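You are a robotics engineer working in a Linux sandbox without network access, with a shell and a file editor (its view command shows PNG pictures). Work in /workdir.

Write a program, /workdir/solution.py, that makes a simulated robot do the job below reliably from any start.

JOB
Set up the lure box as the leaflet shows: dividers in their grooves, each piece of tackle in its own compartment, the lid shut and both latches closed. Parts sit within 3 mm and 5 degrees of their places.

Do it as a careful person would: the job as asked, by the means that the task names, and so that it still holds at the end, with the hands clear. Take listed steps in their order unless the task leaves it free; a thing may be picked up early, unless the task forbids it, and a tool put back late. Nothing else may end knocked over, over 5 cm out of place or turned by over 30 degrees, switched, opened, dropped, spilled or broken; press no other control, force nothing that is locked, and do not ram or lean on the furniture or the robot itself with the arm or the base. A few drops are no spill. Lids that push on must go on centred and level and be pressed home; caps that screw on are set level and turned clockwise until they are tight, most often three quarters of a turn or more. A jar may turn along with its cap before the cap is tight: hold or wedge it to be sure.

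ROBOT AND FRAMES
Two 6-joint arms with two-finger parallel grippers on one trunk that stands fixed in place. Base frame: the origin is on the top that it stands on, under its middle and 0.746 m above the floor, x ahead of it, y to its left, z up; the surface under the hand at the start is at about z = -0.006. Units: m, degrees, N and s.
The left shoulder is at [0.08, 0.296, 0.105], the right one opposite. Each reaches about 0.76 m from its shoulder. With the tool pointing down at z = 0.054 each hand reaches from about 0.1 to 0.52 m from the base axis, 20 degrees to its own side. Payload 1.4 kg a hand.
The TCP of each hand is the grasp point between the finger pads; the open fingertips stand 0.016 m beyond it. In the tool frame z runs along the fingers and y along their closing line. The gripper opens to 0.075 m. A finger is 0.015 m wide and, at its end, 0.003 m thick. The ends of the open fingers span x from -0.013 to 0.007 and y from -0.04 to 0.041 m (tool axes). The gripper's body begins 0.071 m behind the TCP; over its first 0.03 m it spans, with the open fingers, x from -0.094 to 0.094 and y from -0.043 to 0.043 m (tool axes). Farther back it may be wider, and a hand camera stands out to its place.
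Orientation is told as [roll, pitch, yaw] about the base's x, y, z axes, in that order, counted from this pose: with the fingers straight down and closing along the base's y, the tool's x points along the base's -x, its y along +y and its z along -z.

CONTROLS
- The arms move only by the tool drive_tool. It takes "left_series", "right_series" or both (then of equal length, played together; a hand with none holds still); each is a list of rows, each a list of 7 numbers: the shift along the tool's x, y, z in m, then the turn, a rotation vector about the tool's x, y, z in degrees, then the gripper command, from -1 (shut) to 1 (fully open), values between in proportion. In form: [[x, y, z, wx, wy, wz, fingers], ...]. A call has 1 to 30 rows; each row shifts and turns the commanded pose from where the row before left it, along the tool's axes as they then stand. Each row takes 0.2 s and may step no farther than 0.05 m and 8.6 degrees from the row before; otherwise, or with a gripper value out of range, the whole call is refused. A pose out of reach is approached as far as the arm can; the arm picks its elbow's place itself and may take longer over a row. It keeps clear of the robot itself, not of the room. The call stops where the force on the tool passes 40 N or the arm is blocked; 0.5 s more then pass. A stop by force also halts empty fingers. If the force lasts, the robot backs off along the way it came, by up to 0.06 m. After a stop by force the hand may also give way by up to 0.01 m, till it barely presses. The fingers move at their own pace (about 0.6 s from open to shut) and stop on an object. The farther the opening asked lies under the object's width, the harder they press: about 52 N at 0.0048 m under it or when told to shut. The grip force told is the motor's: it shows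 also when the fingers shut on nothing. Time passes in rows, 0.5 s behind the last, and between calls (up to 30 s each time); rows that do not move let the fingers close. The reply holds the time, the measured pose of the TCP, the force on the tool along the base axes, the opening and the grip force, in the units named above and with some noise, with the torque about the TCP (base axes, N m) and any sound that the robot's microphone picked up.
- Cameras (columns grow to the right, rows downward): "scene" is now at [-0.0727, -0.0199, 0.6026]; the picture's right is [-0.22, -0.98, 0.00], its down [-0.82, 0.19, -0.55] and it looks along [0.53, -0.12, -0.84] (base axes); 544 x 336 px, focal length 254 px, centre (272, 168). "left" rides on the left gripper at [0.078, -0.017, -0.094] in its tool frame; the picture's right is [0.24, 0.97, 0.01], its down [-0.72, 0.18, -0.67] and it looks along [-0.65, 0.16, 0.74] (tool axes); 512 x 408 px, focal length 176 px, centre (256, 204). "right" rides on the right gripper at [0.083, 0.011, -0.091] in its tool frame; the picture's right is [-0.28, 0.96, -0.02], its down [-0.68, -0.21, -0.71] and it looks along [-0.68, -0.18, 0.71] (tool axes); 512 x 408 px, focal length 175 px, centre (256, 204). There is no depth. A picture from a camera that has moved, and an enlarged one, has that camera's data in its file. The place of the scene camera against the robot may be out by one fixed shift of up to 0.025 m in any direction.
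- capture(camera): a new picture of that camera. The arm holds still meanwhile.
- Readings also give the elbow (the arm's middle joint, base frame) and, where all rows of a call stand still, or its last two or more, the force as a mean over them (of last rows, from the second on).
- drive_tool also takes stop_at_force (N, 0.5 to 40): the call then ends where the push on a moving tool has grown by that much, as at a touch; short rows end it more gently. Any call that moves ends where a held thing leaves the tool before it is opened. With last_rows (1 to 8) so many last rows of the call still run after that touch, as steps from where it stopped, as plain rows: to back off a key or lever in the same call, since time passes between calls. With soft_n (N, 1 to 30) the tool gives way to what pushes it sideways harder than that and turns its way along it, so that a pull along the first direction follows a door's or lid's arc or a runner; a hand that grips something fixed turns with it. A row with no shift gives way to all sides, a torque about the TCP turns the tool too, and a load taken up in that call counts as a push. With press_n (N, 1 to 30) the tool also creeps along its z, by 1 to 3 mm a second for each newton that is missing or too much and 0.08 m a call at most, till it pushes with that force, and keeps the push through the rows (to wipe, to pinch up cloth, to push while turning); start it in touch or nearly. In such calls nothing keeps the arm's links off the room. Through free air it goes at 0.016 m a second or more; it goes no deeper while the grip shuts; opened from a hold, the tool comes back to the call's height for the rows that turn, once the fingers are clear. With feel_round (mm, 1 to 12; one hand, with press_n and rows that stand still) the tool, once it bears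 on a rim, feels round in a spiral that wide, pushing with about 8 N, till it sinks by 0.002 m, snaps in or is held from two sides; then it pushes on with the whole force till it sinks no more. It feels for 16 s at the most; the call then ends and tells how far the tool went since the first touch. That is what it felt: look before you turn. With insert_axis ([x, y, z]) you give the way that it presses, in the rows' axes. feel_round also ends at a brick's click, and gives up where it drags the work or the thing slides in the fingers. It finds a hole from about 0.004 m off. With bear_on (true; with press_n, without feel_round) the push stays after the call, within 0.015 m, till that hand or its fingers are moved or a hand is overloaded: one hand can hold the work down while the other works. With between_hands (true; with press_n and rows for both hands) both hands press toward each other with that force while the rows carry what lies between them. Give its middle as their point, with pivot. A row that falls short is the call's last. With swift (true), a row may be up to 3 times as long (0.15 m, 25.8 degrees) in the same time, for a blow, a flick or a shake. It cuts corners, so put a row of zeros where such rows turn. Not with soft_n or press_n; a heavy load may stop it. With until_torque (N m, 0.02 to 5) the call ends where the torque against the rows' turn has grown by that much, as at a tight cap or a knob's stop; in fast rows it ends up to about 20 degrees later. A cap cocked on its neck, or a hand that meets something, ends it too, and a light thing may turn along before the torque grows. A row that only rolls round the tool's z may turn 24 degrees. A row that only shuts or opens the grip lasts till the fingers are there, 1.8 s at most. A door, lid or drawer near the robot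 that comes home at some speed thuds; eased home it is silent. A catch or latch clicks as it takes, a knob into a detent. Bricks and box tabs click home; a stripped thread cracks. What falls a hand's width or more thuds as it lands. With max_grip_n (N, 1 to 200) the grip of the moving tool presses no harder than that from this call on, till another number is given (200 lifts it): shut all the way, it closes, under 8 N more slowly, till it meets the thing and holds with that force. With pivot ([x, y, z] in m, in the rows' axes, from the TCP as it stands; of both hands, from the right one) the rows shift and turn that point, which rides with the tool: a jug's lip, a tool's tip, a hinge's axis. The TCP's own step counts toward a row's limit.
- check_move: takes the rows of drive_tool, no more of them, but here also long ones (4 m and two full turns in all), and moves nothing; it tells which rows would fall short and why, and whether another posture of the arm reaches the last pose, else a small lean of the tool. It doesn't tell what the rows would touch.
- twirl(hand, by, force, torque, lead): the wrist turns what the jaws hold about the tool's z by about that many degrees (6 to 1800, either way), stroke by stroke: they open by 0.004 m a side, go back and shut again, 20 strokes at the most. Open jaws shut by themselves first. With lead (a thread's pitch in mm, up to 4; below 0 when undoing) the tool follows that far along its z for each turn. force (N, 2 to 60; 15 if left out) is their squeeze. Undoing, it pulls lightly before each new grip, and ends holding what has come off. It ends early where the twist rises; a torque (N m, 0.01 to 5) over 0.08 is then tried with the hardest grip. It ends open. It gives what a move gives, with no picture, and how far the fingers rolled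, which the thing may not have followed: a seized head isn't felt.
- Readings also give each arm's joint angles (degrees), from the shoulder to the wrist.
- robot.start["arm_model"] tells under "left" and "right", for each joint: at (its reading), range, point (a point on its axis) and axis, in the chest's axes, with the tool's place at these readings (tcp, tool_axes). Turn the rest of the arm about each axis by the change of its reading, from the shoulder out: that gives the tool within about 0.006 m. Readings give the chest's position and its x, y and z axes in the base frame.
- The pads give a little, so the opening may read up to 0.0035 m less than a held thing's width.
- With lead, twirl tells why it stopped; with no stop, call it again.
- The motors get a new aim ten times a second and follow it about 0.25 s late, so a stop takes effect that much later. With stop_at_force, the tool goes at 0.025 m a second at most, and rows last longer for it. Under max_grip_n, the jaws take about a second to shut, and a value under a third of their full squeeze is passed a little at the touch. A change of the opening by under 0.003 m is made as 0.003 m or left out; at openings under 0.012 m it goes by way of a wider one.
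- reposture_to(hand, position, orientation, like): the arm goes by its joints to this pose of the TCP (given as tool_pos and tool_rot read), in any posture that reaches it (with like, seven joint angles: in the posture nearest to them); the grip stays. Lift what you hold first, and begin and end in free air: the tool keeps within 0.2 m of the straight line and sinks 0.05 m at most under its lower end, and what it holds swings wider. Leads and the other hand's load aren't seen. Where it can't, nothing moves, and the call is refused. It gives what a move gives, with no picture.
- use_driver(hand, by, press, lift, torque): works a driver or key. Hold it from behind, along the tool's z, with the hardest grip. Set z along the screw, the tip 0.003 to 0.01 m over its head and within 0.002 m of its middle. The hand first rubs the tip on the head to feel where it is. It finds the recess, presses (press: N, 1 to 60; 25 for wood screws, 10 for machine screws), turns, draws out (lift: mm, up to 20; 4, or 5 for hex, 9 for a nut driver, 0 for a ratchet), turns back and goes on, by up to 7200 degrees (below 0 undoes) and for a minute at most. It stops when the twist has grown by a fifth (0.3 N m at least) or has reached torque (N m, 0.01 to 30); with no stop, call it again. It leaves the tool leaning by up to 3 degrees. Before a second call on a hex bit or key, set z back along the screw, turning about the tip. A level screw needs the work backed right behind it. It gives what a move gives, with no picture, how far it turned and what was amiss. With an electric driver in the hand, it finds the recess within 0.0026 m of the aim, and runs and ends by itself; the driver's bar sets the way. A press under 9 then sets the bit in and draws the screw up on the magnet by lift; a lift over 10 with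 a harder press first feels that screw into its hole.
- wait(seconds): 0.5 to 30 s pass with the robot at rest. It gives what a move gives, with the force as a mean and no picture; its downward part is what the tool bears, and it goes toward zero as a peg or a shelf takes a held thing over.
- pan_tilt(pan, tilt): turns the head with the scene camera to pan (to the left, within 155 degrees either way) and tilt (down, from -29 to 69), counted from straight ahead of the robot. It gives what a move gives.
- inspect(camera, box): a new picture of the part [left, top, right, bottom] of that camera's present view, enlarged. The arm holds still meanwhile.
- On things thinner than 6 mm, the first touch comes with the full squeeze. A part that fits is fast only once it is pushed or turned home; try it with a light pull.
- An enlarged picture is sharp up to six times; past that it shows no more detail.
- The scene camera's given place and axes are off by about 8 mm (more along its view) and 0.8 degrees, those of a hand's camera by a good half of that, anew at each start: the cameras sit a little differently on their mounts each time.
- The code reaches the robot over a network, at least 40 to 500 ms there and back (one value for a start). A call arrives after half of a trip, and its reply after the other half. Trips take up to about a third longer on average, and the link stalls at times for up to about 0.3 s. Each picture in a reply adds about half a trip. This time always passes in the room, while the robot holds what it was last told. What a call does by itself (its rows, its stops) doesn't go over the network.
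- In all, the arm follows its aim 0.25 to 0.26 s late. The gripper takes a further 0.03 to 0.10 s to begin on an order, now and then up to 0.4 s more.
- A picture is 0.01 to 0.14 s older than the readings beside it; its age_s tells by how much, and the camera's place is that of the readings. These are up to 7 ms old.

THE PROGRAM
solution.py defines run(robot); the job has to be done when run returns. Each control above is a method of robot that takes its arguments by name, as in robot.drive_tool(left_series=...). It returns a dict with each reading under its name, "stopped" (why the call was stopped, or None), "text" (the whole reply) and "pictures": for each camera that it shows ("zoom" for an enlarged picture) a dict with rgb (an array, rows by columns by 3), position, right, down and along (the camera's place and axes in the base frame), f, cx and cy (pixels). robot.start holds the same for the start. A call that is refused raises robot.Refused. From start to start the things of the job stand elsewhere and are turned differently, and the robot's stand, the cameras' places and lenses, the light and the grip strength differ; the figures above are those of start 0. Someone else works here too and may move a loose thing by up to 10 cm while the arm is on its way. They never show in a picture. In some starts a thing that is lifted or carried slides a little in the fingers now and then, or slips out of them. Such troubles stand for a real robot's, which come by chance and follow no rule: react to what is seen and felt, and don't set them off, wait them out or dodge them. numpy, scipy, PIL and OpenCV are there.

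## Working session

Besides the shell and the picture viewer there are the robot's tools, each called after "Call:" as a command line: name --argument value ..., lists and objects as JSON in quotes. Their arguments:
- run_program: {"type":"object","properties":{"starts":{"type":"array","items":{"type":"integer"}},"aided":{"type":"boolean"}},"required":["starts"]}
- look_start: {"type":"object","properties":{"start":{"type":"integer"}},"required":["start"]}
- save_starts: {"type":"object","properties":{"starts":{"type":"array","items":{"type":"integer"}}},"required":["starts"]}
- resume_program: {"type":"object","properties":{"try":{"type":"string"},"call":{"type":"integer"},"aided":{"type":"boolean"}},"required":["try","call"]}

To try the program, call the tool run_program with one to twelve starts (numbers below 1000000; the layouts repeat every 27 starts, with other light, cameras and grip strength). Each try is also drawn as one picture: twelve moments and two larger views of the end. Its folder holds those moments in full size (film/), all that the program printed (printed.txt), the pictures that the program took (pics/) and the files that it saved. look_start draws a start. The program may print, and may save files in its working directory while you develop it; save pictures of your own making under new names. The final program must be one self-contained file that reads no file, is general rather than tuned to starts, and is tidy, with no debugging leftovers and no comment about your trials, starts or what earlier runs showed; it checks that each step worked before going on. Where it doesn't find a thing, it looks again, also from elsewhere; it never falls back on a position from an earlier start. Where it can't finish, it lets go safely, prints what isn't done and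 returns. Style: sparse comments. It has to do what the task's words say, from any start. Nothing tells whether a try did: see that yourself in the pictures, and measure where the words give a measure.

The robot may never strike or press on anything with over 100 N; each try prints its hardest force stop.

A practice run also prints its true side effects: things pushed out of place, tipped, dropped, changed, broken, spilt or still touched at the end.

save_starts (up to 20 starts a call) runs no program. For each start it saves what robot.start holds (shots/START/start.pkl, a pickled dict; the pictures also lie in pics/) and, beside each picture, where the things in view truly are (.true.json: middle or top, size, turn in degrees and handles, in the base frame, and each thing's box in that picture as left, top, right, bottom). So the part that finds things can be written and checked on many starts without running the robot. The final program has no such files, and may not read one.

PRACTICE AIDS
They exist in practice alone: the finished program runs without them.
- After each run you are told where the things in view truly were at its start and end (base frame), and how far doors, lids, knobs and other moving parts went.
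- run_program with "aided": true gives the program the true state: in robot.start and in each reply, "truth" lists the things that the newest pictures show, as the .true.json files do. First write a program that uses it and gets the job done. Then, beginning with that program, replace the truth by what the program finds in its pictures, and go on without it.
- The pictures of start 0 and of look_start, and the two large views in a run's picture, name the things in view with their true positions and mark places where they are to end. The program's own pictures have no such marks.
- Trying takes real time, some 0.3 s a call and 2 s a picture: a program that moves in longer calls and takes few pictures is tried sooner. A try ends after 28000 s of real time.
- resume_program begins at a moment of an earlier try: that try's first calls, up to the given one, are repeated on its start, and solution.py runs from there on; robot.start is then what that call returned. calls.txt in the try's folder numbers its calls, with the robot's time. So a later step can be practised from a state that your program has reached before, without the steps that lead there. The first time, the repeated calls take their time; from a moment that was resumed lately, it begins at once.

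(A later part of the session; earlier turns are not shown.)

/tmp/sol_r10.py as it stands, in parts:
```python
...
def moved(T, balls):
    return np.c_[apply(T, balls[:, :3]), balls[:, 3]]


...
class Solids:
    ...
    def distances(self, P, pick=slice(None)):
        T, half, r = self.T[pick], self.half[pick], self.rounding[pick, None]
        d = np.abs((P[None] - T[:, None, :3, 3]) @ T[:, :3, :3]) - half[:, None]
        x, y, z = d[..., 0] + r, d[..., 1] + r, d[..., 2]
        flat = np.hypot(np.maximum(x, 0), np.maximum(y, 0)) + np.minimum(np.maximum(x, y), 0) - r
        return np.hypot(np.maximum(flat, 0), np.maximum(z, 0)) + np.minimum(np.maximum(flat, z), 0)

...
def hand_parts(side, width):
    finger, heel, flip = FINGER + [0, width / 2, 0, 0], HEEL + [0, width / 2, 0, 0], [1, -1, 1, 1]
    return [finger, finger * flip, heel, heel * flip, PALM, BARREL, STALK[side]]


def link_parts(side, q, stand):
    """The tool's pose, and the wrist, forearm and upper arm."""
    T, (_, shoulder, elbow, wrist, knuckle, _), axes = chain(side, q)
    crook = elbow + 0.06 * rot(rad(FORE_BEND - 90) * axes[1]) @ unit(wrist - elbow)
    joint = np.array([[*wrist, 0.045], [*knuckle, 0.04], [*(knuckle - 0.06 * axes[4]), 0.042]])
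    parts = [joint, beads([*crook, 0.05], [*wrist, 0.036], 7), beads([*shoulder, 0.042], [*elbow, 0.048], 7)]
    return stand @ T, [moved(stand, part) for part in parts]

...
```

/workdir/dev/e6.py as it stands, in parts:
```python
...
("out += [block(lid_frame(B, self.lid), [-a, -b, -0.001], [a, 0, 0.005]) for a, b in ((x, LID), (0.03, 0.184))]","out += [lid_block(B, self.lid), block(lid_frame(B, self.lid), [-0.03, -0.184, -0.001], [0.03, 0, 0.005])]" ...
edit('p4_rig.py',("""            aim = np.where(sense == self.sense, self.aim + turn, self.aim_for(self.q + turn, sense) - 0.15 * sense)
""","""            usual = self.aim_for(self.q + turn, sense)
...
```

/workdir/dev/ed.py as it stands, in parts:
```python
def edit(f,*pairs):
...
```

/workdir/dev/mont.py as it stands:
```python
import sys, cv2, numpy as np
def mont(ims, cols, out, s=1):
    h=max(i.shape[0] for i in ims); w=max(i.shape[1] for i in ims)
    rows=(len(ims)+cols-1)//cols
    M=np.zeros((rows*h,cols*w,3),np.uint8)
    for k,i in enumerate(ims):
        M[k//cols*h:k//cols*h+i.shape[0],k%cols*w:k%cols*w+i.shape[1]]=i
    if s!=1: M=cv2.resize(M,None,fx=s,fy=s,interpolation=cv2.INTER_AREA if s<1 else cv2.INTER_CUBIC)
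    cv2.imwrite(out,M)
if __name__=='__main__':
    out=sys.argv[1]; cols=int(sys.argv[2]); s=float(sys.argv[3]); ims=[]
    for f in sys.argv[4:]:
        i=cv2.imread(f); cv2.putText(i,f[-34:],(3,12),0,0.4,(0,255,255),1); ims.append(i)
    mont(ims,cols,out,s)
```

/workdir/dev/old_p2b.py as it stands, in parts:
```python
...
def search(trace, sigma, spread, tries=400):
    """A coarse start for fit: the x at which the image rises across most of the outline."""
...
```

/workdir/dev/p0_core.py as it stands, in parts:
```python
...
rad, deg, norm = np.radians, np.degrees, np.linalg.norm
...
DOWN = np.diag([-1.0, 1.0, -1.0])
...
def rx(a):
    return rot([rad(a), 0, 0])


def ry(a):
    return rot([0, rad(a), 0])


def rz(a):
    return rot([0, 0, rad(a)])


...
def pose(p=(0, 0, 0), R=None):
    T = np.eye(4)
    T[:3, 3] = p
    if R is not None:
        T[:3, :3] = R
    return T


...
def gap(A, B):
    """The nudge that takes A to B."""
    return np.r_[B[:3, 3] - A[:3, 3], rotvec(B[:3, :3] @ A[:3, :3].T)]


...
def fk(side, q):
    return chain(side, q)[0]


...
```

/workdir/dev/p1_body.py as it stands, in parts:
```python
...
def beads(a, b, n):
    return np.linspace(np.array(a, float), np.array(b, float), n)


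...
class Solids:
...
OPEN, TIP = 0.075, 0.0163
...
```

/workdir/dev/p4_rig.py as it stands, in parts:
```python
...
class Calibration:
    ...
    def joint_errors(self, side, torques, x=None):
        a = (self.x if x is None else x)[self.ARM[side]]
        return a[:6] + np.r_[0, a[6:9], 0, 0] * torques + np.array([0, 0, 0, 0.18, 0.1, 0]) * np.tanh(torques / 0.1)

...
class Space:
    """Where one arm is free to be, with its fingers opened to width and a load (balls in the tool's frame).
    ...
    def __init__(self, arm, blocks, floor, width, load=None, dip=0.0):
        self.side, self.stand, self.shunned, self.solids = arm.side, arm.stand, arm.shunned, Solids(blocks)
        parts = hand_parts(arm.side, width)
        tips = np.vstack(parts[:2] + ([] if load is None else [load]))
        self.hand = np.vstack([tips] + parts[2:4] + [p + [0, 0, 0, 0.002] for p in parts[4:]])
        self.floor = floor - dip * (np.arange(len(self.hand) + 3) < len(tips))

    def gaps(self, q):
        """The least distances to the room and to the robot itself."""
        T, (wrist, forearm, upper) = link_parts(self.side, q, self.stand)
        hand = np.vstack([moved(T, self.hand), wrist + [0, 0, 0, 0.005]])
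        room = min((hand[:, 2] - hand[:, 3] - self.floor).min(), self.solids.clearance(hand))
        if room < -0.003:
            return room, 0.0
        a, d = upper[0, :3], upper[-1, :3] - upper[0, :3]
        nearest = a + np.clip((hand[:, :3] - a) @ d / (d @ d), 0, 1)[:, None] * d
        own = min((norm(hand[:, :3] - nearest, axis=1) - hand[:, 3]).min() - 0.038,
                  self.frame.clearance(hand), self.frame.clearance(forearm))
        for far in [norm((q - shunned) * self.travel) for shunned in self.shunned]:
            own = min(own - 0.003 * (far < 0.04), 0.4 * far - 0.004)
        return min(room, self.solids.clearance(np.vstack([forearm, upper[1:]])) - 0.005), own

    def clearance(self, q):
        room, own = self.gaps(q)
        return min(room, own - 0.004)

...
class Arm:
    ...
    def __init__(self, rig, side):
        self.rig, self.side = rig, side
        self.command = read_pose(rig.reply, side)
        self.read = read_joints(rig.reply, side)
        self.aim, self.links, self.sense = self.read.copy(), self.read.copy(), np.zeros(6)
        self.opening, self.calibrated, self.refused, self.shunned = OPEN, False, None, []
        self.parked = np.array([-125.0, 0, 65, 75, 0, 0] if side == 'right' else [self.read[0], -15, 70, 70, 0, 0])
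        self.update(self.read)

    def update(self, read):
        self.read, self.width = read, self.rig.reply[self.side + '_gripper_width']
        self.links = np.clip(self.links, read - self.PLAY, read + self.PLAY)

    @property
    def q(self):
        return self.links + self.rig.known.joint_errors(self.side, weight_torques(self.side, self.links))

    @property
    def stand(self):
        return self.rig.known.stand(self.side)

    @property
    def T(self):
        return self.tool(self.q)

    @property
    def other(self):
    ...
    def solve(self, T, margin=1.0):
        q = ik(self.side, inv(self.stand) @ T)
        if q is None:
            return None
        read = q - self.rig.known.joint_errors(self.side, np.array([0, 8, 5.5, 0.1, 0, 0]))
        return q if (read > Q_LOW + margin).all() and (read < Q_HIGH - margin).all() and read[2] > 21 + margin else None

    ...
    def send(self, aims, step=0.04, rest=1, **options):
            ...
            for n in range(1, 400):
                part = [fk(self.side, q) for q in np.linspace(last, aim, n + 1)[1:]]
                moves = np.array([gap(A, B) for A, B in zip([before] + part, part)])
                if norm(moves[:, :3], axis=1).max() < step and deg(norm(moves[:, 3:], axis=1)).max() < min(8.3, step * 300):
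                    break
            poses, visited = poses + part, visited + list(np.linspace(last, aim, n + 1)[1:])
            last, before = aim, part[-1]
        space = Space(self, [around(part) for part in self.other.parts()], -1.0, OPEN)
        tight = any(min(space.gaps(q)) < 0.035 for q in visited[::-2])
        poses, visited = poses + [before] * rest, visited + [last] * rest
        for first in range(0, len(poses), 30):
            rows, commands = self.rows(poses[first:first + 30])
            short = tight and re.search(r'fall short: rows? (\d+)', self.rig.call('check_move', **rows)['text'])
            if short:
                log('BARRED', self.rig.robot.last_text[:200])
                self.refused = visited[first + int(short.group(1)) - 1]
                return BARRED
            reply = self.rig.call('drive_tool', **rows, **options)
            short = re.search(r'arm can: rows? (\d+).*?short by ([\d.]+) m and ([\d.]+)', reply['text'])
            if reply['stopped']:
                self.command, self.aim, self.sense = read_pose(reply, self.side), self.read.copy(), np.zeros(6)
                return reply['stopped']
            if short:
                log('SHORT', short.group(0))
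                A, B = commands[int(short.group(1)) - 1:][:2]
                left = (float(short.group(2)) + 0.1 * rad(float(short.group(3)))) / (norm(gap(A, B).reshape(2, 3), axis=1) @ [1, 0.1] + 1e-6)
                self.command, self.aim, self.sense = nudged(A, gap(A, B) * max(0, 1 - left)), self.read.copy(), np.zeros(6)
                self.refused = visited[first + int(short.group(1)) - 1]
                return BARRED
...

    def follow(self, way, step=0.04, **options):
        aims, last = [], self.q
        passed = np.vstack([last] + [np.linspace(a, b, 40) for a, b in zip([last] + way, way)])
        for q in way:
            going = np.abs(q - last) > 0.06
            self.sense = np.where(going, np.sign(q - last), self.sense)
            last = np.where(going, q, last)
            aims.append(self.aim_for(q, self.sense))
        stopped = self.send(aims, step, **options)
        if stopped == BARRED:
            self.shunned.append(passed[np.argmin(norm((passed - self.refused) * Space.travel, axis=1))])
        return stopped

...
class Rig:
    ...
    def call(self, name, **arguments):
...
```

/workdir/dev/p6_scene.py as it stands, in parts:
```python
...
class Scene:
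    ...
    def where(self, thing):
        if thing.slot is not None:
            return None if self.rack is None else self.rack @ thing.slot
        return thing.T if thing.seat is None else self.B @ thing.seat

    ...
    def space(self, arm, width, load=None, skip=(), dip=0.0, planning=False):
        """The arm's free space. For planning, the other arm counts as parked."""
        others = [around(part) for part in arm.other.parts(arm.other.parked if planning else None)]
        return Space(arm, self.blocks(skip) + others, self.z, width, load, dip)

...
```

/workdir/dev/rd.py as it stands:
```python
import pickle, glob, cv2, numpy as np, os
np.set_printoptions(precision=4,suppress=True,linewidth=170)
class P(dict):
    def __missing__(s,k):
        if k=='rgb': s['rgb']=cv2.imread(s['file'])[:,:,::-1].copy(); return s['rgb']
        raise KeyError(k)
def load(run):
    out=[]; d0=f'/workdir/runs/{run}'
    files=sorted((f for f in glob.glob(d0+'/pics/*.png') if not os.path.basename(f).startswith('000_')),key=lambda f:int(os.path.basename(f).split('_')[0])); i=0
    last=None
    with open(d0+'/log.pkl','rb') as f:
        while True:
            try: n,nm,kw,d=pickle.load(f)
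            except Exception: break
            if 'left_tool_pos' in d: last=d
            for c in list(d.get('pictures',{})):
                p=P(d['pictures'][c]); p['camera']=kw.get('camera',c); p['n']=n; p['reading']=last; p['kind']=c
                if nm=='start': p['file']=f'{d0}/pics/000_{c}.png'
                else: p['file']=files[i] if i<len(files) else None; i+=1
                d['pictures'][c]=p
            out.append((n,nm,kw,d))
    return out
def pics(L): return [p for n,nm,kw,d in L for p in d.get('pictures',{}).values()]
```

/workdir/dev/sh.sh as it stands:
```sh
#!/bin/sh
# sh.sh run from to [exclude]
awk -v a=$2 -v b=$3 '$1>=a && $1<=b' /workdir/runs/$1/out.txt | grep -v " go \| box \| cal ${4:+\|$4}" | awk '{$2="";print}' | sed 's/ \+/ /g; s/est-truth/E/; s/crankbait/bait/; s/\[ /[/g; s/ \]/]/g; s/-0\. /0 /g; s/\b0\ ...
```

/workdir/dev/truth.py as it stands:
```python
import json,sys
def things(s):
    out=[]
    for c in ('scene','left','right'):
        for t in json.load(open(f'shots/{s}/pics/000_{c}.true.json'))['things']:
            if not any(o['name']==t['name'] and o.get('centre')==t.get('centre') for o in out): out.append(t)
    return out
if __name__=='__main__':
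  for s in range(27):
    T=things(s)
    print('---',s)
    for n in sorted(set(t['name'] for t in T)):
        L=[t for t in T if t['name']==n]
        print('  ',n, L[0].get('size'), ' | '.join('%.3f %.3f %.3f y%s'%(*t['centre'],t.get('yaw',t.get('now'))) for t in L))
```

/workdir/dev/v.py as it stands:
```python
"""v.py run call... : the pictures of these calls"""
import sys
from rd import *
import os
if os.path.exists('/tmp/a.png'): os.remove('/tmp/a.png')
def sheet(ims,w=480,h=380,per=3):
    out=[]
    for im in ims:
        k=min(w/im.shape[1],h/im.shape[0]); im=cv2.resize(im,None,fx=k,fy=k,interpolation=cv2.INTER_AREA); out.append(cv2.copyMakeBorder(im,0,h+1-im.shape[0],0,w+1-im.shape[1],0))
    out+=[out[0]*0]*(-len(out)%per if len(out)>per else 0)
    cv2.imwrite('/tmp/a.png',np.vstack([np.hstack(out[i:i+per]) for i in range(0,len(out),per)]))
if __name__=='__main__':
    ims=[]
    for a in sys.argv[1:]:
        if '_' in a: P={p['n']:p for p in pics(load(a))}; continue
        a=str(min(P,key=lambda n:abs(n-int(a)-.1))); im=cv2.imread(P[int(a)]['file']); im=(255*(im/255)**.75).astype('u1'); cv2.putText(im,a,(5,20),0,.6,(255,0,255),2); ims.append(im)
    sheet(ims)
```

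Call:
run_program --starts '[232]' --aided true

```text
start 232: the program ran to its end; ended at 782 s after 1522 calls; force stops 0; side effects: none; picture: runs/036_start232/film.png
truly, at the start (base frame, m): lure box middle [0.314, -0.123, 0.022], turned -63.0 degrees; divider middle [0.227, -0.36, 0.024], turned -88.0 degrees; divider middle [0.242, -0.393, 0.025], turned -88.0 degrees; divider middle [0.244, -0.427, 0.025], turned -88.0 degrees; divider middle [0.245, -0.461, 0.025], turned -88.0 degrees; divider middle [0.262, -0.494, 0.025], turned -89.0 degrees; divider middle [0.247, -0.529, 0.025], turned -88.0 degrees; round bobber middle [0.044, -0.085, 0.016], turned -6.0 degrees; split shot tub middle [0.389, -0.494, 0.013], turned -177.0 degrees; round bobber middle [0.189, -0.185, 0.016], turned -149.0 degrees; swivel tub middle [0.436, -0.277, 0.013], turned 96.0 degrees; leader spool middle [0.52, -0.49, 0.008], turned -42.0 degrees; small crankbait middle [0.165, 0.09, 0.008], turned -20.0 degrees; small crankbait middle [0.275, 0.15, 0.008], turned 28.0 degrees; small crankbait middle [0.063, 0.14, 0.008], turned -164.0 degrees; divider block middle [0.244, -0.443, 0.008], turned -88.0 degrees
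truly, at the end (base frame, m): lure box middle [0.314, -0.123, 0.022], turned -63.0 degrees; divider middle [0.227, -0.36, 0.024], turned -88.0 degrees; divider middle [0.242, -0.393, 0.025], turned -88.0 degrees; divider middle [0.244, -0.427, 0.025], turned -88.0 degrees; divider middle [0.245, -0.461, 0.025], turned -88.0 degrees; divider middle [0.262, -0.494, 0.025], turned -89.0 degrees; divider middle [0.247, -0.529, 0.025], turned -88.0 degrees; round bobber middle [0.044, -0.085, 0.016], turned -6.0 degrees; split shot tub middle [0.389, -0.494, 0.013], turned -177.0 degrees; round bobber middle [0.189, -0.185, 0.016], turned -149.0 degrees; swivel tub middle [0.436, -0.277, 0.013], turned 96.0 degrees; leader spool middle [0.52, -0.49, 0.008], turned -42.0 degrees; small crankbait middle [0.165, 0.09, 0.008], turned -20.0 degrees; small crankbait middle [0.275, 0.15, 0.008], turned 28.0 degrees; small crankbait middle [0.063, 0.14, 0.008], turned -164.0 degrees; pine post middle [-0.119, -0.832, 0.016], turned -141.0 degrees
truly, parts that move: right lure box latch turns from 0 (shut) to 70 (open) degrees: 70 at the start, 70 to 70 on the way, 70 at the end; lure box lid turns from 0 (shut) to 130 (open) degrees: 130 at the start, 130 to 130 on the way, 130 at the end
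A [-0.21 -0.76 -1.1   1.15 -0.6  -0.5 ] [-1.   0.1  9.3] 14.1
B [-0.47 -0.79  0.8   1.    0.36  0.51] [-6.4 -5.5 -1. ] 16.6
['time_s: 17.7']
rep [-0.47 -0.8   0.8   1.01  0.36  0.51] [-6.4 -5.5 -0.9] 17.7
still [-0.47 -0.8   0.8   1.01  0.36  0.51] [-6.4 -5.5 -0.9] 19.1
A [ 0.24  1.   -0.69 -0.49 -0.9  -0.6 ] [ 5.3  3.6 -2.2] 21.6
B [-0.37 -1.54  1.32  1.15  0.69  0.79] [-9.6 -6.1  1.2] 24.1
['time_s: 26.5']
rep [ 0.36 -0.72  0.77  0.18  1.07  1.3 ] [-4.1 -0.   0.3] 26.5
still [ 0.33 -0.61  0.65  0.16  0.59  0.51] [-3.6  0.6  0.3] 27.9
A [ 0.11  1.22 -0.88 -0.77 -0.74 -0.87] [ 7.3  2.2 -2.3] 30.4
B [-0.32 -1.01  0.87  1.2   0.71  0.52] [-7.8 -5.6 -0.1] 32.9
1507
```

```bash
cd /workdir/dev; cat > k5.py <<'E'
import pickle,re,collections
from lib import *
D=pickle.load(open('../runs/036_start232/guard.pkl','rb'))
print(collections.Counter(re.sub(r'[\d.,-]+','#',re.sub(r'rows? [\d, ]+','',t))[:90] for *_,t in D).most_common(8))
names=['fing','fing','heel','heel','palm','barrel','stalk','wrist','fore']; sol=['foot','neck','mast','plateL','plateR','drumL','drumR','upper']
def pair(side,q,w):
    T,(wr,fo,up)=link_parts(side,q,pose()); parts=[moved(T,p) for p in hand_parts(side,w)]+[wr,fo]
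    M=np.zeros((9,8)); a,d=up[0,:3],up[-1,:3]-up[0,:3]
    for i,p in enumerate(parts):
        M[i,:7]=(Space.frame.distances(p[:,:3])-p[:,3]).min(1)
        near=a+np.clip((p[:,:3]-a)@d/(d@d),0,1)[:,None]*d; M[i,7]=(norm(p[:,:3]-near,axis=1)-p[:,3]).min()-.038 if i<8 else 1
    return M
B=[]; S=collections.defaultdict(list)
for side,w,qs,t in D:
    m=re.search(r'fall short: rows? (\d+).*?would meet.*?short by ([\d.]+)',t)
    if m:
        k=int(m.group(1))-1
        if k<1: continue
        L=norm(gap(fk(side,qs[k-1]),fk(side,qs[k]))[:3]); f=np.clip(float(m.group(2))/L,0,1); q=qs[k]+(qs[k-1]-qs[k])*f
    elif 'every' in t: q=qs[-1]; k=99
    else: continue
    M=pair(side,q,w); i,j=np.unravel_index(M.argmin(),M.shape)
    s=sol[j]; s=s[:-1]+('own' if s[-1]==side[0].upper() else 'oth') if s[-1] in 'LR' else s
    S[names[i],s].append((M.min()*1000,k)); B.append((side,w,q,k,qs))
pickle.dump(B,open('/tmp/gb.pkl','wb'))
for key,v in sorted(S.items(),key=lambda kv:kv[0][::-1]):
    v=np.array(v); hit=v[v[:,1]<99,0]
    if len(v)>3: print(key,len(v),'free',(v[:,1]==99).sum(),'early',(v[:,1]<14).sum(),np.percentile(hit,[0,10,50,90,100]).round() if len(hit) else '')
E
python3 k5.py; grep -n "ARM_BASE =" -A6 p0_core.py
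```

```text
[("right hand would fall short: (: the arm would meet the robot's body; short by # m and # de", 550), ("left hand would fall short: (: the arm would meet the robot's body; short by # m and # deg", 518), ('every row is in reach', 402), ('right hand would fall short: (: the arm would meet the other arm; short by # m and # degre', 24), ('left hand would fall short: (: the arm would meet the other arm; short by # m and # degree', 8), ('left hand would fall short: (: joint # at its end (# is at the shoulder); short by # m and', 2), ('right hand would fall short: (: joint # at its end (# is at the shoulder); short by # m an', 1), ("right hand would fall short: (: the arm can't take that pose from this posture; short by #", 1)]
('fing', 'drumoth') 23 free 0 early 16 [13. 20. 41. 56. 92.]
('heel', 'drumoth') 9 free 0 early 0 [ 6.  7. 18. 25. 31.]
('palm', 'drumoth') 6 free 0 early 3 [12. 22. 37. 44. 46.]
('stalk', 'drumown') 21 free 10 early 0 [-5. -5.  0.  7. 12.]
('fing', 'foot') 34 free 0 early 3 [-8.  1.  8. 35. 40.]
('stalk', 'foot') 9 free 6 early 0 [-10. -10.  -8.  -7.  -7.]
('fing', 'mast') 10 free 0 early 5 [  1.   4.  24.  66. 100.]
('fore', 'mast') 56 free 5 early 2 [-6. -4.  8. 15. 48.]
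('heel', 'mast') 54 free 6 early 0 [-11.  -3.   3.  12.  24.]
('palm', 'mast') 33 free 1 early 0 [-7.  6. 14. 28. 34.]
('stalk', 'mast') 92 free 71 early 7 [-11.  -9.  -4.  84. 108.]
('wrist', 'mast') 155 free 76 early 1 [-7. -5. -0. 14. 39.]
('fing', 'neck') 125 free 11 early 1 [-9. -7.  7. 20. 38.]
('heel', 'neck') 36 free 11 early 1 [-11.  -6.   8.  15.  51.]
('palm', 'neck') 24 free 4 early 1 [-1.  6. 16. 23. 38.]
('stalk', 'neck') 59 free 51 early 3 [-7. 18. 36. 44. 44.]
('fing', 'plateoth') 19 free 1 early 13 [ 9. 22. 43. 48. 49.]
('fing', 'plateown') 58 free 0 early 24 [-1. 12. 37. 49. 62.]
('fing', 'upper') 138 free 0 early 14 [ 3.  8. 24. 39. 49.]
('heel', 'upper') 79 free 0 early 2 [ 2.  9. 14. 29. 50.]
('palm', 'upper') 106 free 0 early 12 [ 0. 14. 30. 42. 48.]
('stalk', 'upper') 346 free 145 early 6 [-10.  -6.  -1.  20.  47.]
94:ARM_BASE = {'left': np.array([0.06, 0.3, 0.105]), 'right': np.array([0.06, -0.3, 0.105])}
95-SHOULDER, UPPER, FORE, FORE_BEND, WRIST = 0.02, 0.26403, 0.25225, 13.75, 0.074
96-FLANGE = np.array([0.044, 0.0, 0.1663])
97-Q_LOW = np.array([-148.0, -88, 2, -88, -88, -118])
98-Q_HIGH = np.array([148.0, 118, 175, 88, 88, 118])
99-
100-
```

```bash
cd /workdir/dev; cat > k6.py <<'E'
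import pickle,re,collections
from lib import *
D=pickle.load(open('../runs/036_start232/guard.pkl','rb'))
rows=[]; rng=np.random.default_rng(0)
for side,w,qs,t in D:
    m=re.search(r"fall short: rows? (\d+).*?would meet the robot.*?short by ([\d.]+)",t)
    if m:
        k=int(m.group(1))-1
        if k<14: continue
        L=norm(gap(fk(side,qs[k-1]),fk(side,qs[k]))[:3]); f=np.clip(float(m.group(2))/L,0,1); rows.append((side,w,qs[k]+(qs[k-1]-qs[k])*f,1,f))
    elif 'every' in t: rows.append((side,w,qs[-1],0,0))
print(len(rows),np.histogram([r[4] for r in rows if r[3]],5)[0])
W=np.array([r[1] for r in rows]); hit=np.array([r[3] for r in rows])>0; sg=np.array([1 if r[0]=='left' else -1 for r in rows])
Ts=[];UPs=[];FO=[];WR=[]
for side,w,q,*_ in rows:
    T,(wr,fo,up)=link_parts(side,q,pose()); Ts.append(T); UPs.append(up[[0,-1],:3]); FO.append(fo[:,:3]); WR.append(wr[:,:3])
Ts,UPs,FO,WR=map(np.array,(Ts,UPs,FO,WR))
def seg(P,a,b):
    d=b-a; t=np.clip(((P-a)*d).sum(-1)/(d*d).sum(-1),0,1); return norm(P-a-t[...,None]*d,axis=-1)
def model(x,full=False):
    x=x/1000; n=len(W); t=np.linspace(0,1,5)[:,None]; P=[];R=[]
    def add(a,b,r,ys=1,wy=0):
        p=(a+(b-a)*t)[None].repeat(n,0); p[:,:,1]=(p[:,:,1]+wy*W[:,None])*np.reshape(ys,(-1,1)); P.append(np.einsum('nij,nkj->nki',Ts[:,:3,:3],p)+Ts[:,None,:3,3]); R.extend([r]*5)
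    for s in(1,-1): add(x[0:3],x[3:6],x[6],s,x[7]*10)
    add(x[8:11],x[11:14],x[14]); add(x[15:18],x[18:21],x[21],-sg)
    P+=[WR,FO]; R+=list(x[22:25])+[x[25]]*7
    P=np.concatenate(P,1); R=np.array(R); A=np.array
    ds=[seg(P,A([0,0,x[26]]),A([0,0,x[27]]))-x[28],seg(P,A([x[29],0,x[30]]),A([x[31],0,.53]))-.02,seg(P,UPs[:,None,0],UPs[:,None,1])-x[32]]
    Pa=P*1; Pa[...,1]=np.abs(Pa[...,1])
    ds+=[seg(Pa,A([x[33],.3-x[34],x[35]]),A([x[33],.3+x[34],x[35]]))-x[36],seg(Pa,A([.06,.3,x[37]]),A([.06,.3,x[38]]))-x[39]]
    M=np.stack(ds,2)-R[None,:,None]
    return M*1000 if full else M.reshape(n,-1).min(1)*1000
x0=np.array([0,5,0,-70,10,-60,25,30, -70,0,-86,-20,0,-100,45, 0,0,-125,90,16,-105,22, 45,40,42,50, 0,60,55,0,80,-160,45, 58,80,0,40,0,100,45.])
def res(x):
    d=model(x); return np.r_[np.where(hit,d,np.minimum(d,0)),(x-x0)/25]
best=None
for k in range(4):
    r=least_squares(res,x0+rng.normal(size=len(x0))*6*(k>0),loss='soft_l1',f_scale=2,max_nfev=60); print(r.cost)
    if best is None or r.cost<best.cost: best=r
x=best.x; d=model(x); print(x.round().astype(int).tolist()); print(np.percentile(d[hit],[0,1,10,50,90,99,100]).round(1),np.percentile(d[~hit],[0,1,10]).round(1))
M=model(x,True); names=['f']*10+['palm']*5+['stalk']*5+['w0','w1','w2']+['fore']*7; S=collections.defaultdict(list)
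for m,h in zip(M,hit):
    i,j=np.unravel_index(m.argmin(),m.shape)
    if h: S[names[i],['foot','mast','upper','plate','drum'][j]].append(m.min())
for k,v in sorted(S.items()): print(k,len(v),np.percentile(v,[0,10,50,90,100]).round())
E
python3 k6.py
```

```text
1374 [  4  53 102  10 803]
5.684432859013287
6447.003421989349
7.767711416149866
11.347171414498412
[-1, 22, -2, -80, 31, -61, 7, 16, -35, -32, -73, -8, 31, -85, 21, -5, -2, -129, 84, 19, -102, 5, 36, 26, 33, 34, 0, 46, 49, 3, 83, -163, 26, 59, 80, 9, 36, 0, 104, 50]
[-0. -0. -0. -0. -0. -0. -0.] [-0.3 -0.  -0. ]
('fore', 'upper') 971 [-0. -0. -0. -0. -0.]
('stalk', 'mast') 1 [-0. -0. -0. -0. -0.]
```

```bash
cd /workdir/dev; sed -i 's/    return M\*1000 if full/    M[:,-7:,2]=1\n    return M*1000 if full/; s/(qs\[k-1\]-qs\[k\])\*f,1,f/(qs[k-1]-qs[k])*f*.7,1,f/' k6.py; python3 k6.py
```

```text
1374 [  4  53 102  10 803]
3530.910924316503
3531.1457036750385
3595.16337641668
3546.373313793517
[-3, 32, -4, -83, 49, -67, 15, -1, -6, -49, -58, -6, 49, -60, 17, -28, -3, -130, 85, 18, -113, 14, 40, 48, 37, 42, 0, 32, 54, 13, 78, -178, 48, 62, 77, 32, 43, 0, 113, 46]
[-14.9  -8.8  -3.8   0.4   4.8  10.2  18.7] [-11.4  -7.3  -3.2]
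('f', 'drum') 3 [-4. -3. -0.  3.  4.]
('f', 'foot') 104 [-9. -5.  0.  4. 11.]
('f', 'mast') 138 [-9. -4.  1.  6. 19.]
('f', 'plate') 114 [-15.  -6.  -0.   5.  10.]
('f', 'upper') 128 [-8. -4. -0.  3.  8.]
('fore', 'mast') 68 [-7. -4.  2.  7. 11.]
('palm', 'drum') 1 [1. 1. 1. 1. 1.]
('palm', 'foot') 7 [-6. -4. -2.  6.  6.]
('palm', 'mast') 42 [-6. -4. -1.  2.  9.]
('palm', 'plate') 11 [-2. -0.  2.  7.  7.]
('palm', 'upper') 138 [-8. -3.  0.  4. 14.]
('stalk', 'foot') 1 [1. 1. 1. 1. 1.]
('stalk', 'mast') 11 [-13. -11.  -2.   2.   2.]
('stalk', 'plate') 13 [-8. -7. -0.  4.  8.]
('stalk', 'upper') 150 [-5. -2.  1.  4.  8.]
('w1', 'mast') 6 [-3. -1.  4.  5.  6.]
('w1', 'upper') 1 [-3. -3. -3. -3. -3.]
('w2', 'mast') 36 [-8. -3.  2.  5.  6.]
```

```bash
cd /workdir/dev; python3 - <<'E'
s=open('k6.py').read()
s=s.replace("add(x[0:3],x[3:6],x[6],s,x[7]*10)","add(x[0:3],x[3:6],x[6],s); add(x[8:11],x[11:14],x[14],s)")
s=s.replace("add(x[8:11],x[11:14],x[14]); add(x[15:18]","add(x[15:18]").replace("A([x[31],0,.53]))-.02","A([x[31],0,.53]))-x[7]")
s=s.replace("x0=np.array([0,5,0,-70,10,-60,25,30, -70,0,-86,-20,0,-100,45,","x0=np.array([-3,35,2,-83,49,-67,12,28, 0,45,-50,-10,35,-90,15,")
s=s.replace("names=['f']*10+['palm']*5","names=(['f']*5+['palm']*5)*2")
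s=s.replace("t=np.linspace(0,1,5)","t=np.linspace(0,1,5)")
open('k6.py','w').write(s)
E
python3 k6.py
```

```text
1374 [  4  53 102  10 803]
3356.2538275289503
3357.676117195978
3392.4619748637033
3402.587183234885
[-3, 32, -3, -84, 49, -65, 16, 19, -2, 52, -58, -52, 51, -70, 13, -27, -4, -130, 85, 18, -112, 15, 42, 49, 38, 43, 0, 32, 52, 14, 75, -178, 46, 62, 77, 31, 41, 0, 110, 46]
[-14.3  -8.5  -3.7   0.3   4.6   9.4  19.5] [-11.4  -7.3  -3.2]
('f', 'drum') 2 [-0.  0.  2.  4.  5.]
('f', 'foot') 105 [-9. -5.  0.  5. 13.]
('f', 'mast') 131 [-9. -4.  1.  6. 19.]
('f', 'plate') 111 [-14.  -6.  -0.   6.  11.]
('f', 'upper') 116 [-7. -4. -0.  2.  5.]
('fore', 'mast') 68 [-7. -4.  2.  7. 11.]
('palm', 'drum') 1 [0. 0. 0. 0. 0.]
('palm', 'foot') 7 [-5. -4. -2.  6.  8.]
('palm', 'mast') 48 [-6. -4. -1.  3.  9.]
('palm', 'plate') 10 [-1. -0.  3.  8.  9.]
('palm', 'upper') 153 [-5. -3.  0.  3.  6.]
('stalk', 'drum') 1 [-2. -2. -2. -2. -2.]
('stalk', 'foot') 1 [1. 1. 1. 1. 1.]
('stalk', 'mast') 11 [-13. -10.  -2.   2.   2.]
('stalk', 'plate') 12 [-7. -6.  1.  4.  9.]
('stalk', 'upper') 151 [-5. -2.  1.  4.  8.]
('w1', 'mast') 6 [-3. -0.  4.  6.  6.]
('w1', 'upper') 2 [-3. -2. -1.  0.  0.]
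('w2', 'mast') 36 [-8. -3.  2.  5.  6.]
```

```bash
cd /workdir/dev; cat >> p1_body.py <<'E'


GUARDED = np.vstack([beads([-3, 32, -3, 16], [-84, 49, -65, 16], 5), beads([-2, 52, -58, 13], [-52, 51, -70, 13], 4)])
GUARDED = np.vstack([GUARDED, GUARDED * [1, -1, 1, 1], beads([-27, -4, -130, 15], [85, 18, -112, 15], 5)]) / 1000
RODS = np.array([[0, 0, 0, 0, 0, 32, 52], [14, 0, 75, -178, 0, 530, 20], [62, 223, 31, 62, 377, 31, 41], [60, 300, 0, 60, 300, 110, 46],
                 [62, -223, 31, 62, -377, 31, 41], [60, -300, 0, 60, -300, 110, 46]]) / 1000


def guard_gap(side, q):
    """How far a joint command is from being refused because the robot would meet itself. The fingers count as open."""
    T, (wrist, forearm, upper) = link_parts(side, q, pose())
    balls = np.vstack([np.c_[np.vstack([forearm, wrist])[:, :3], [0.043] * 8 + [0.049, 0.039]],
                       moved(T, GUARDED * [1, 1 if side == 'right' else -1, 1, 1])])
    rods = np.vstack([[*upper[0, :3], *upper[-1, :3], 0.046], RODS])[:, None]
    P, d = balls[:, :3] - rods[..., :3], rods[..., 3:6] - rods[..., :3]
    gaps = norm(P - np.clip((P * d).sum(2) / (d * d).sum(2), 0, 1)[..., None] * d, axis=2) - balls[:, 3] - rods[..., 6]
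    return min(gaps[0, len(forearm):].min(), gaps[1:].min())
E
python3 - <<'E'
from ed import edit
edit('p4_rig.py',
("self.side, self.stand, self.shunned, self.solids = arm.side, arm.stand, arm.shunned, Solids(blocks)",
 "self.side, self.stand, self.errors, self.shunned, self.solids = arm.side, arm.stand, arm.errors, arm.shunned, Solids(blocks)"),
(("        a, d = upper[0, :3], upper[-1, :3] - upper[0, :3]","        for far in ["),
 "        own = min(1.5 * guard_gap(self.side, q - self.errors) + 0.002, self.frame.clearance(hand))\n"),
("""    @property
    def stand(self):""","""    @property
    def errors(self):
        return self.rig.known.joint_errors(self.side, np.array([0, 8, 5.5, 0.1, 0, 0]))

    @property
    def stand(self):"""),
("read = q - self.rig.known.joint_errors(self.side, np.array([0, 8, 5.5, 0.1, 0, 0]))","read = q - self.errors"),
("self.opening, self.calibrated, self.refused, self.shunned = OPEN, False, None, []","self.opening, self.calibrated, self.adrift, self.refused, self.shunned = OPEN, False, False, None, []"),
("        tight = any(min(space.gaps(q)) < 0.035 for q in visited[::-2])\n",
 "        guard = min([guard_gap(self.side, q) for q in visited], default=1)\n        tight = guard < 0.025 or any(space.gaps(q)[0] < 0.044 for q in visited[::-2])\n"),
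("            if reply['stopped']:\n                self.command,","            self.adrift |= bool(short or reply['stopped'] or guard < 0.004)\n            if reply['stopped']:\n                self.command,"),
("    def follow(self, way","""    def anchor(self):
        \"\"\"Rows count from the robot's last command. This sets it anew, where rows may have been cut short.\"\"\"
        turn = Rotation.from_matrix(self.command[:3, :3] @ DOWN.T).as_euler('xyz', degrees=True).round(1)
        self.command, self.adrift = pose(self.command[:3, 3].round(4), rz(turn[2]) @ ry(turn[1]) @ rx(turn[0]) @ DOWN), False
        self.rig.call('reposture_to', hand=self.side, position=self.command[:3, 3].tolist(), orientation=turn.tolist(),
                      like=self.rig.reply[self.side + '_joint angles'])

    def follow(self, way"""))
E
grep -n "def gaps" -A16 p4_rig.py; head -20 p0_core.py; cat ed.py; grep -h " rack " ../runs/03[45]*/out.txt | awk '{print $(NF-1)}' | sort -n | awk '{a[NR]=$1} END{for(i=1;i<=NR;i+=int(NR/40)) printf "%s ",a[i]; print NR}'; for r in ../runs/03[45]*; do echo -n "${r: -3}: "; grep " rack " $r/out.txt | awk '{printf "%s ",$(NF-1)}' | cut -c1-100; echo; done
```

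```text
99:    def gaps(self, q):
100-        """The least distances to the room and to the robot itself."""
101-        T, (wrist, forearm, upper) = link_parts(self.side, q, self.stand)
102-        hand = np.vstack([moved(T, self.hand), wrist + [0, 0, 0, 0.005]])
103-        room = min((hand[:, 2] - hand[:, 3] - self.floor).min(), self.solids.clearance(hand))
104-        if room < -0.003:
105-            return room, 0.0
106-        own = min(1.5 * guard_gap(self.side, q - self.errors) + 0.002, self.frame.clearance(hand))
107-        for far in [norm((q - shunned) * self.travel) for shunned in self.shunned]:
108-            own = min(own - 0.003 * (far < 0.04), 0.4 * far - 0.004)
109-        return min(room, self.solids.clearance(np.vstack([forearm, upper[1:]])) - 0.005), own
110-
111-    def clearance(self, q):
112-        room, own = self.gaps(q)
113-        return min(room, own - 0.004)
114-
115-    def passes(self, a, b, need):
"""Stocks the lure box as its leaflet shows, then shuts the lid and both latches."""
import copy
import itertools
import re
from collections import namedtuple

import cv2
import numpy as np
from scipy import ndimage
from scipy.spatial import ConvexHull
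from scipy.spatial.transform import Rotation

rad, deg, norm = np.radians, np.degrees, np.linalg.norm
UP = np.array([0.0, 0.0, 1.0])
DOWN = np.diag([-1.0, 1.0, -1.0])


# ---------------------------------------------------------------- geometry

def rot(v):
def edit(f,*pairs):
    p='/workdir/dev/'+f; s=open(p).read()
    for a,b in pairs:
        if isinstance(a,tuple):
            assert s.count(a[0])==1,(f,a,s.count(a[0])); i=s.index(a[0]); j=s.index(a[1],i) if a[1] else len(s); s=s[:i]+b+s[j:]
        else:
            assert s.count(a)==1,(f,a,s.count(a)); s=s.replace(a,b)
    open(p,'w').write(s)
-82.136 -81.714 -41.520 -41.142 -39.633 -39.370 -38.445 -38.242 -38.097 -37.649 -36.889 -36.645 -36.564 truth: truth: 0.150 0.220 0.243 0.259 0.391 0.416 0.432 0.453 0.459 0.469 0.483 0.493 0.499 0.503 0.510 0.514 0.522 0.530 0.548 0.556 0.572 0.594 0.627 10.687 124.910 125.144 135.765 143.461 144.912 150.285 150.636 182
216: 150.474 150.636 150.626 150.692 150.481 150.285 10.642 150.259 truth: 136.119 135.989 135.765 

218: -37.884 -38.292 -38.097 -37.818 -37.649 -37.411 -37.164 10.980 -37.701 truth: -36.889 -36.652 -36.70

219: -81.562 -81.484 -81.514 -81.714 -82.103 -82.024 -82.136 -81.977 

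220: 125.258 125.159 125.144 125.065 125.152 124.911 124.910 125.026 

222: -41.316 -41.415 -41.520 -41.007 -41.142 -41.297 -41.102 -40.825 

223: -38.217 -38.242 -38.445 -38.404 -38.353 -38.204 -38.131 -37.477 

224: 143.149 143.461 144.091 143.891 144.331 144.921 144.912 145.542 

225: -39.633 -39.466 -39.370 -39.594 -39.366 -39.325 -39.501 -39.199 

226: 0.417 0.500 0.530 0.496 0.551 0.563 0.511 10.980 0.586 truth: 0.514 0.503 

227: 0.466 0.530 0.513 0.512 0.505 0.471 0.556 0.522 

228: 0.596 0.546 0.494 0.486 0.548 0.453 10.687 0.627 truth: 0.612 0.492 0.483 

229: 0.095 0.150 0.234 0.261 0.258 0.203 0.220 0.242 0.236 0.204 0.217 0.250 0.259 0.259 0.262 0.243 

230: 0.571 0.549 0.469 0.523 0.501 0.520 0.525 0.553 

231: 0.504 0.499 0.539 0.432 0.467 0.541 0.493 0.517 

232: 0.463 0.459 0.418 0.440 0.522 0.488 0.510 10.980 0.572 truth: 0.559 0.506 

233: 0.476 0.421 0.410 0.391 0.433 0.415 0.453 10.175 0.594 truth: 0.611 0.494 10.175 0.591 truth: 0.583 

234: 0.456 0.456 0.391 0.400 0.416 0.481 0.453 0.503 
```

```bash
cd /workdir/dev; grep -h " rack \[" ../runs/0{28,29,30,31,32,33,34}*/out.txt | awk '{print $NF}' | sort -n | head -24 | tr '\n' ' '; echo; sh sh.sh 035_start231 425 470 | head; python3 v.py 035_start229 56 59 62 66 72 84 104 035_start231 432
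```

```text
-0.009 0.015 0.021 0.046 0.053 0.079 0.086 0.166 0.214 0.342 0.357 0.358 0.360 0.368 0.369 0.371 0.373 0.382 0.386 0.388 0.394 0.395 0.411 0.411 
429 found orange bait [0.366 0.085 -0.004] -56.791 0.646 0.145
435 found orange bait [0.356 0.069 -0.004] 115.108 0.738 0.252
437 TROUBLE the orange bait is not where it was
437 plan orange bait -inf 14.000 -inf
443 NO SLIDE box
443 TROUBLE the orange bait is out of reach
443 plan orange bait -inf 14.000 -inf
449 NO SLIDE box
449 TROUBLE the orange bait is out of reach
449 plan orange bait -inf 14.000 -inf
```

View /tmp/a.png

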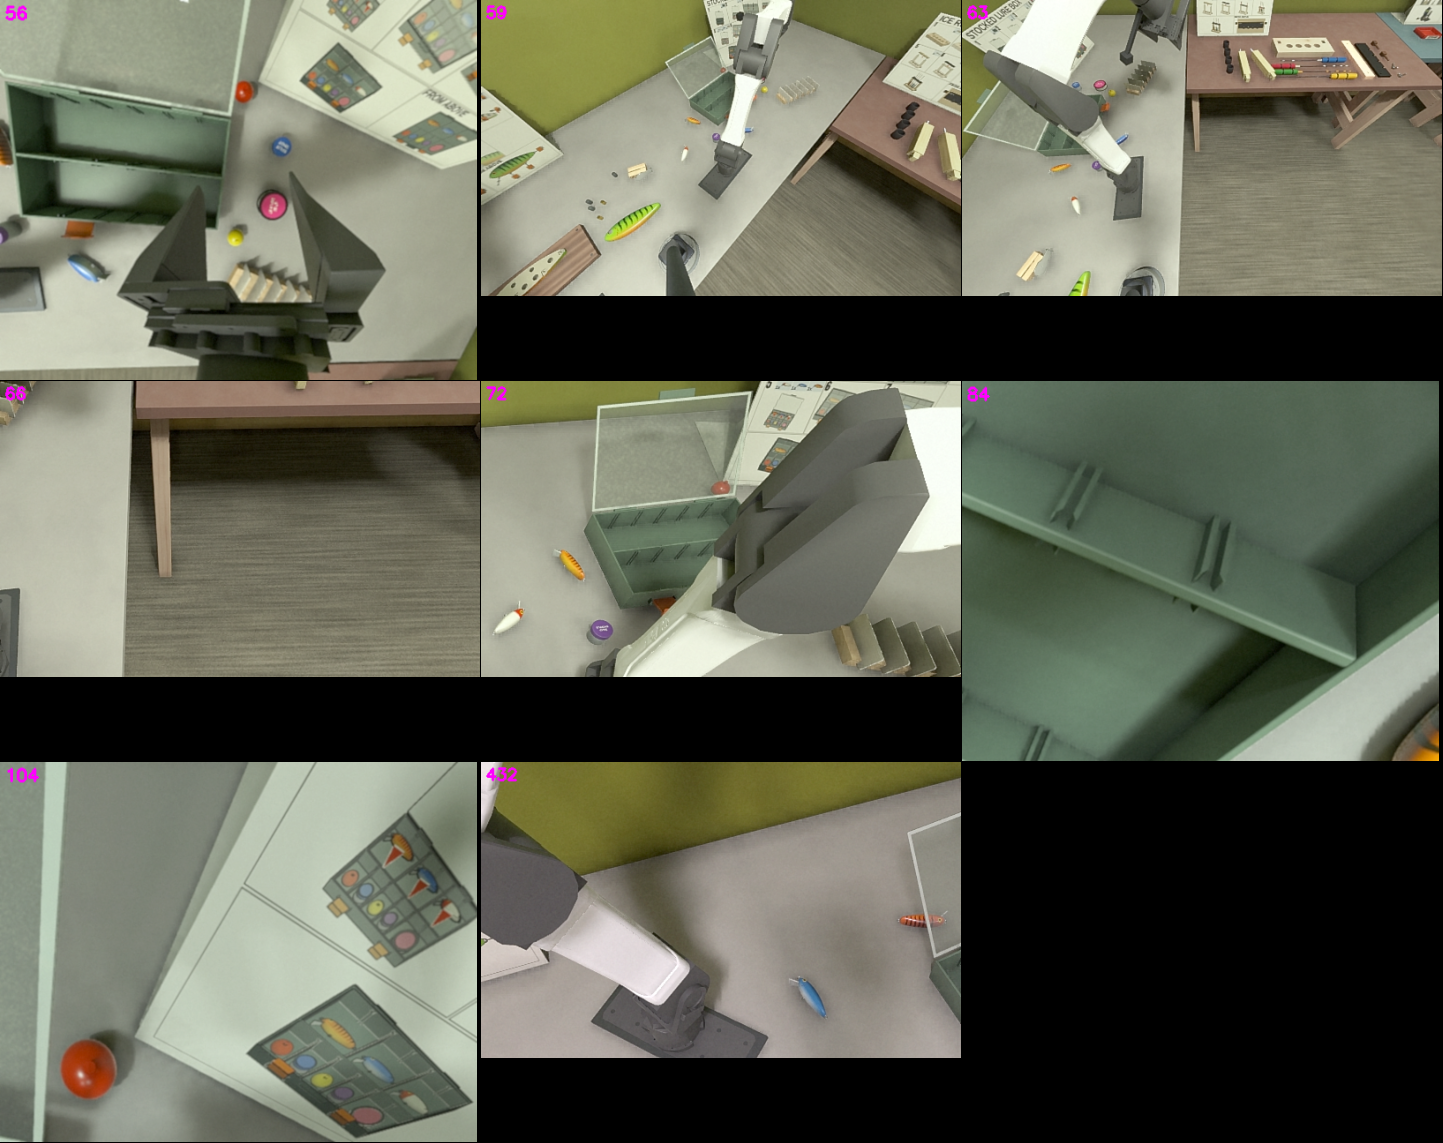

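```bash
cd /workdir; awk '$1>=50 && $1<=108' runs/035_start229/out.txt | grep " go " | cut -c1-100;  sed -n 56,76p runs/035_start229/calls.txt | awk '{printf "%s:%s ",$1,$4}'; echo; sh dev/sh.sh 035_start231 415 437 | head; cat dev/snap.py | head -40; ls /tmp/snap* | head -20
```

```text
51 81 go right [ -34.    2.  102.   68.   25. -101.] 2 None
55 89 go right [-77.  30.  66.  68. -25.  89.] 2 None
61 100 go right [-125.    0.   65.   75.    0.    0.] 2 None
80 120 go right [-36.  -4. 102.  49.   5. -60.] 2 None
87 130 go right [ 36.  31.  82.  77.  50. -94.] 15 None
94 141 go right [-116.  -61.  137.   64.  -15.   98.] 2 None
100 147 go right [-69.  52.  34.  79. -18.  92.] 2 None
56:capture 57:inspect 58:pan_tilt 59:capture 60:inspect 61:drive_tool 62:pan_tilt 63:capture 64:inspect 65:inspect 66:inspect 67:inspect 68:pan_tilt 69:capture 70:inspect 71:inspect 72:inspect 73:inspect 74:pan_tilt 75:capture 76:inspect 
429 found orange bait [0.366 0.085 -0.004] -56.791 0.646 0.145
435 found orange bait [0.356 0.069 -0.004] 115.108 0.738 0.252
437 TROUBLE the orange bait is not where it was
437 plan orange bait -inf 14.000 -inf
"""snap.py run... : replays runs with their own code, pickles the Job at the entry of chosen methods.
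snaps(run, method) then yields (call, job, args) made of the PRESENT code, wired to the logged replies."""
import sys,io,types,pickle,importlib.util,contextlib
import lib
from lib import *
METHODS='sight sight_held stow locate check_seats shut_lid close_latch recover keep survey fit_divider sight_box find_box put_back'.split()
class Pk(pickle.Pickler):
    def persistent_id(s,o):
        if isinstance(o,(types.FunctionType,Replay,types.GeneratorType,itertools.chain)) or type(o).__name__ in('View','Shape'): return 'x'
        if isinstance(o,np.ndarray) and o.size>1e5: return 'x'
class Un(pickle.Unpickler):
    def persistent_load(s,i): return None
    def find_class(s,m,n): return getattr(lib,n) if m=='sol' else super().find_class(m,n)
class Truthful(Replay):
    last_text=''
    @property
    def seen_truth(s):
        now=[]; k=s.i
        while k>0 and not(now and s.L[k][1]=='drive_tool'): now+=(s.L[k][3].get('truth') or [])*bool(s.L[k][3].get('pictures')); k-=1
        return dict(now=now,**{'box':t for t in now if t['name']=='lure box'})
def make(run,until=1500):
    spec=importlib.util.spec_from_file_location('sol',f'/workdir/runs/{run}/solution.py'); S=importlib.util.module_from_spec(spec); sys.modules['sol']=S; spec.loader.exec_module(S)
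    R=Replay(run); R.L=R.L[:until]; R.__dict__.update(seen_truth=None,last_text=''); out=[]
    for m in METHODS:
        def new(self,*a,m=m,old=getattr(S.Job,m,None)):
            f=io.BytesIO(); Pk(f).dump((self,a)); out.append((m,R.i,f.getvalue()))
            for e in R.L[1:max(1,R.i-30)]:
                for p in e[3].get('pictures',{}).values(): p.pop('rgb',0)
            return old(self,*a)
        setattr(S.Job,m,new)
    try:
        with contextlib.redirect_stdout(io.StringIO()): S.run(R)
    except Replay.End: pass
    pickle.dump(out,open(f'/workdir/runs/{run}/snaps.pkl','wb')); print(run,R.i,len(R.L),len(out))
def snaps(run,method,lo=0,hi=1e9):
    if not os.path.exists(f'/workdir/runs/{run}/snaps.pkl'): make(run)
    R=Truthful(run); fresh={t.name:t for t in tackle_list()}
    for m,i,b in pickle.load(open(f'/workdir/runs/{run}/snaps.pkl','rb')):
        if m==method and lo<=i<=hi:
            job,a=Un(io.BytesIO(b)).load(); R.i=i; job.rig.robot=R; job.rig.lenses=dict(R.start['pictures'])ls: cannot access '/tmp/snap*': No such file or directory
```

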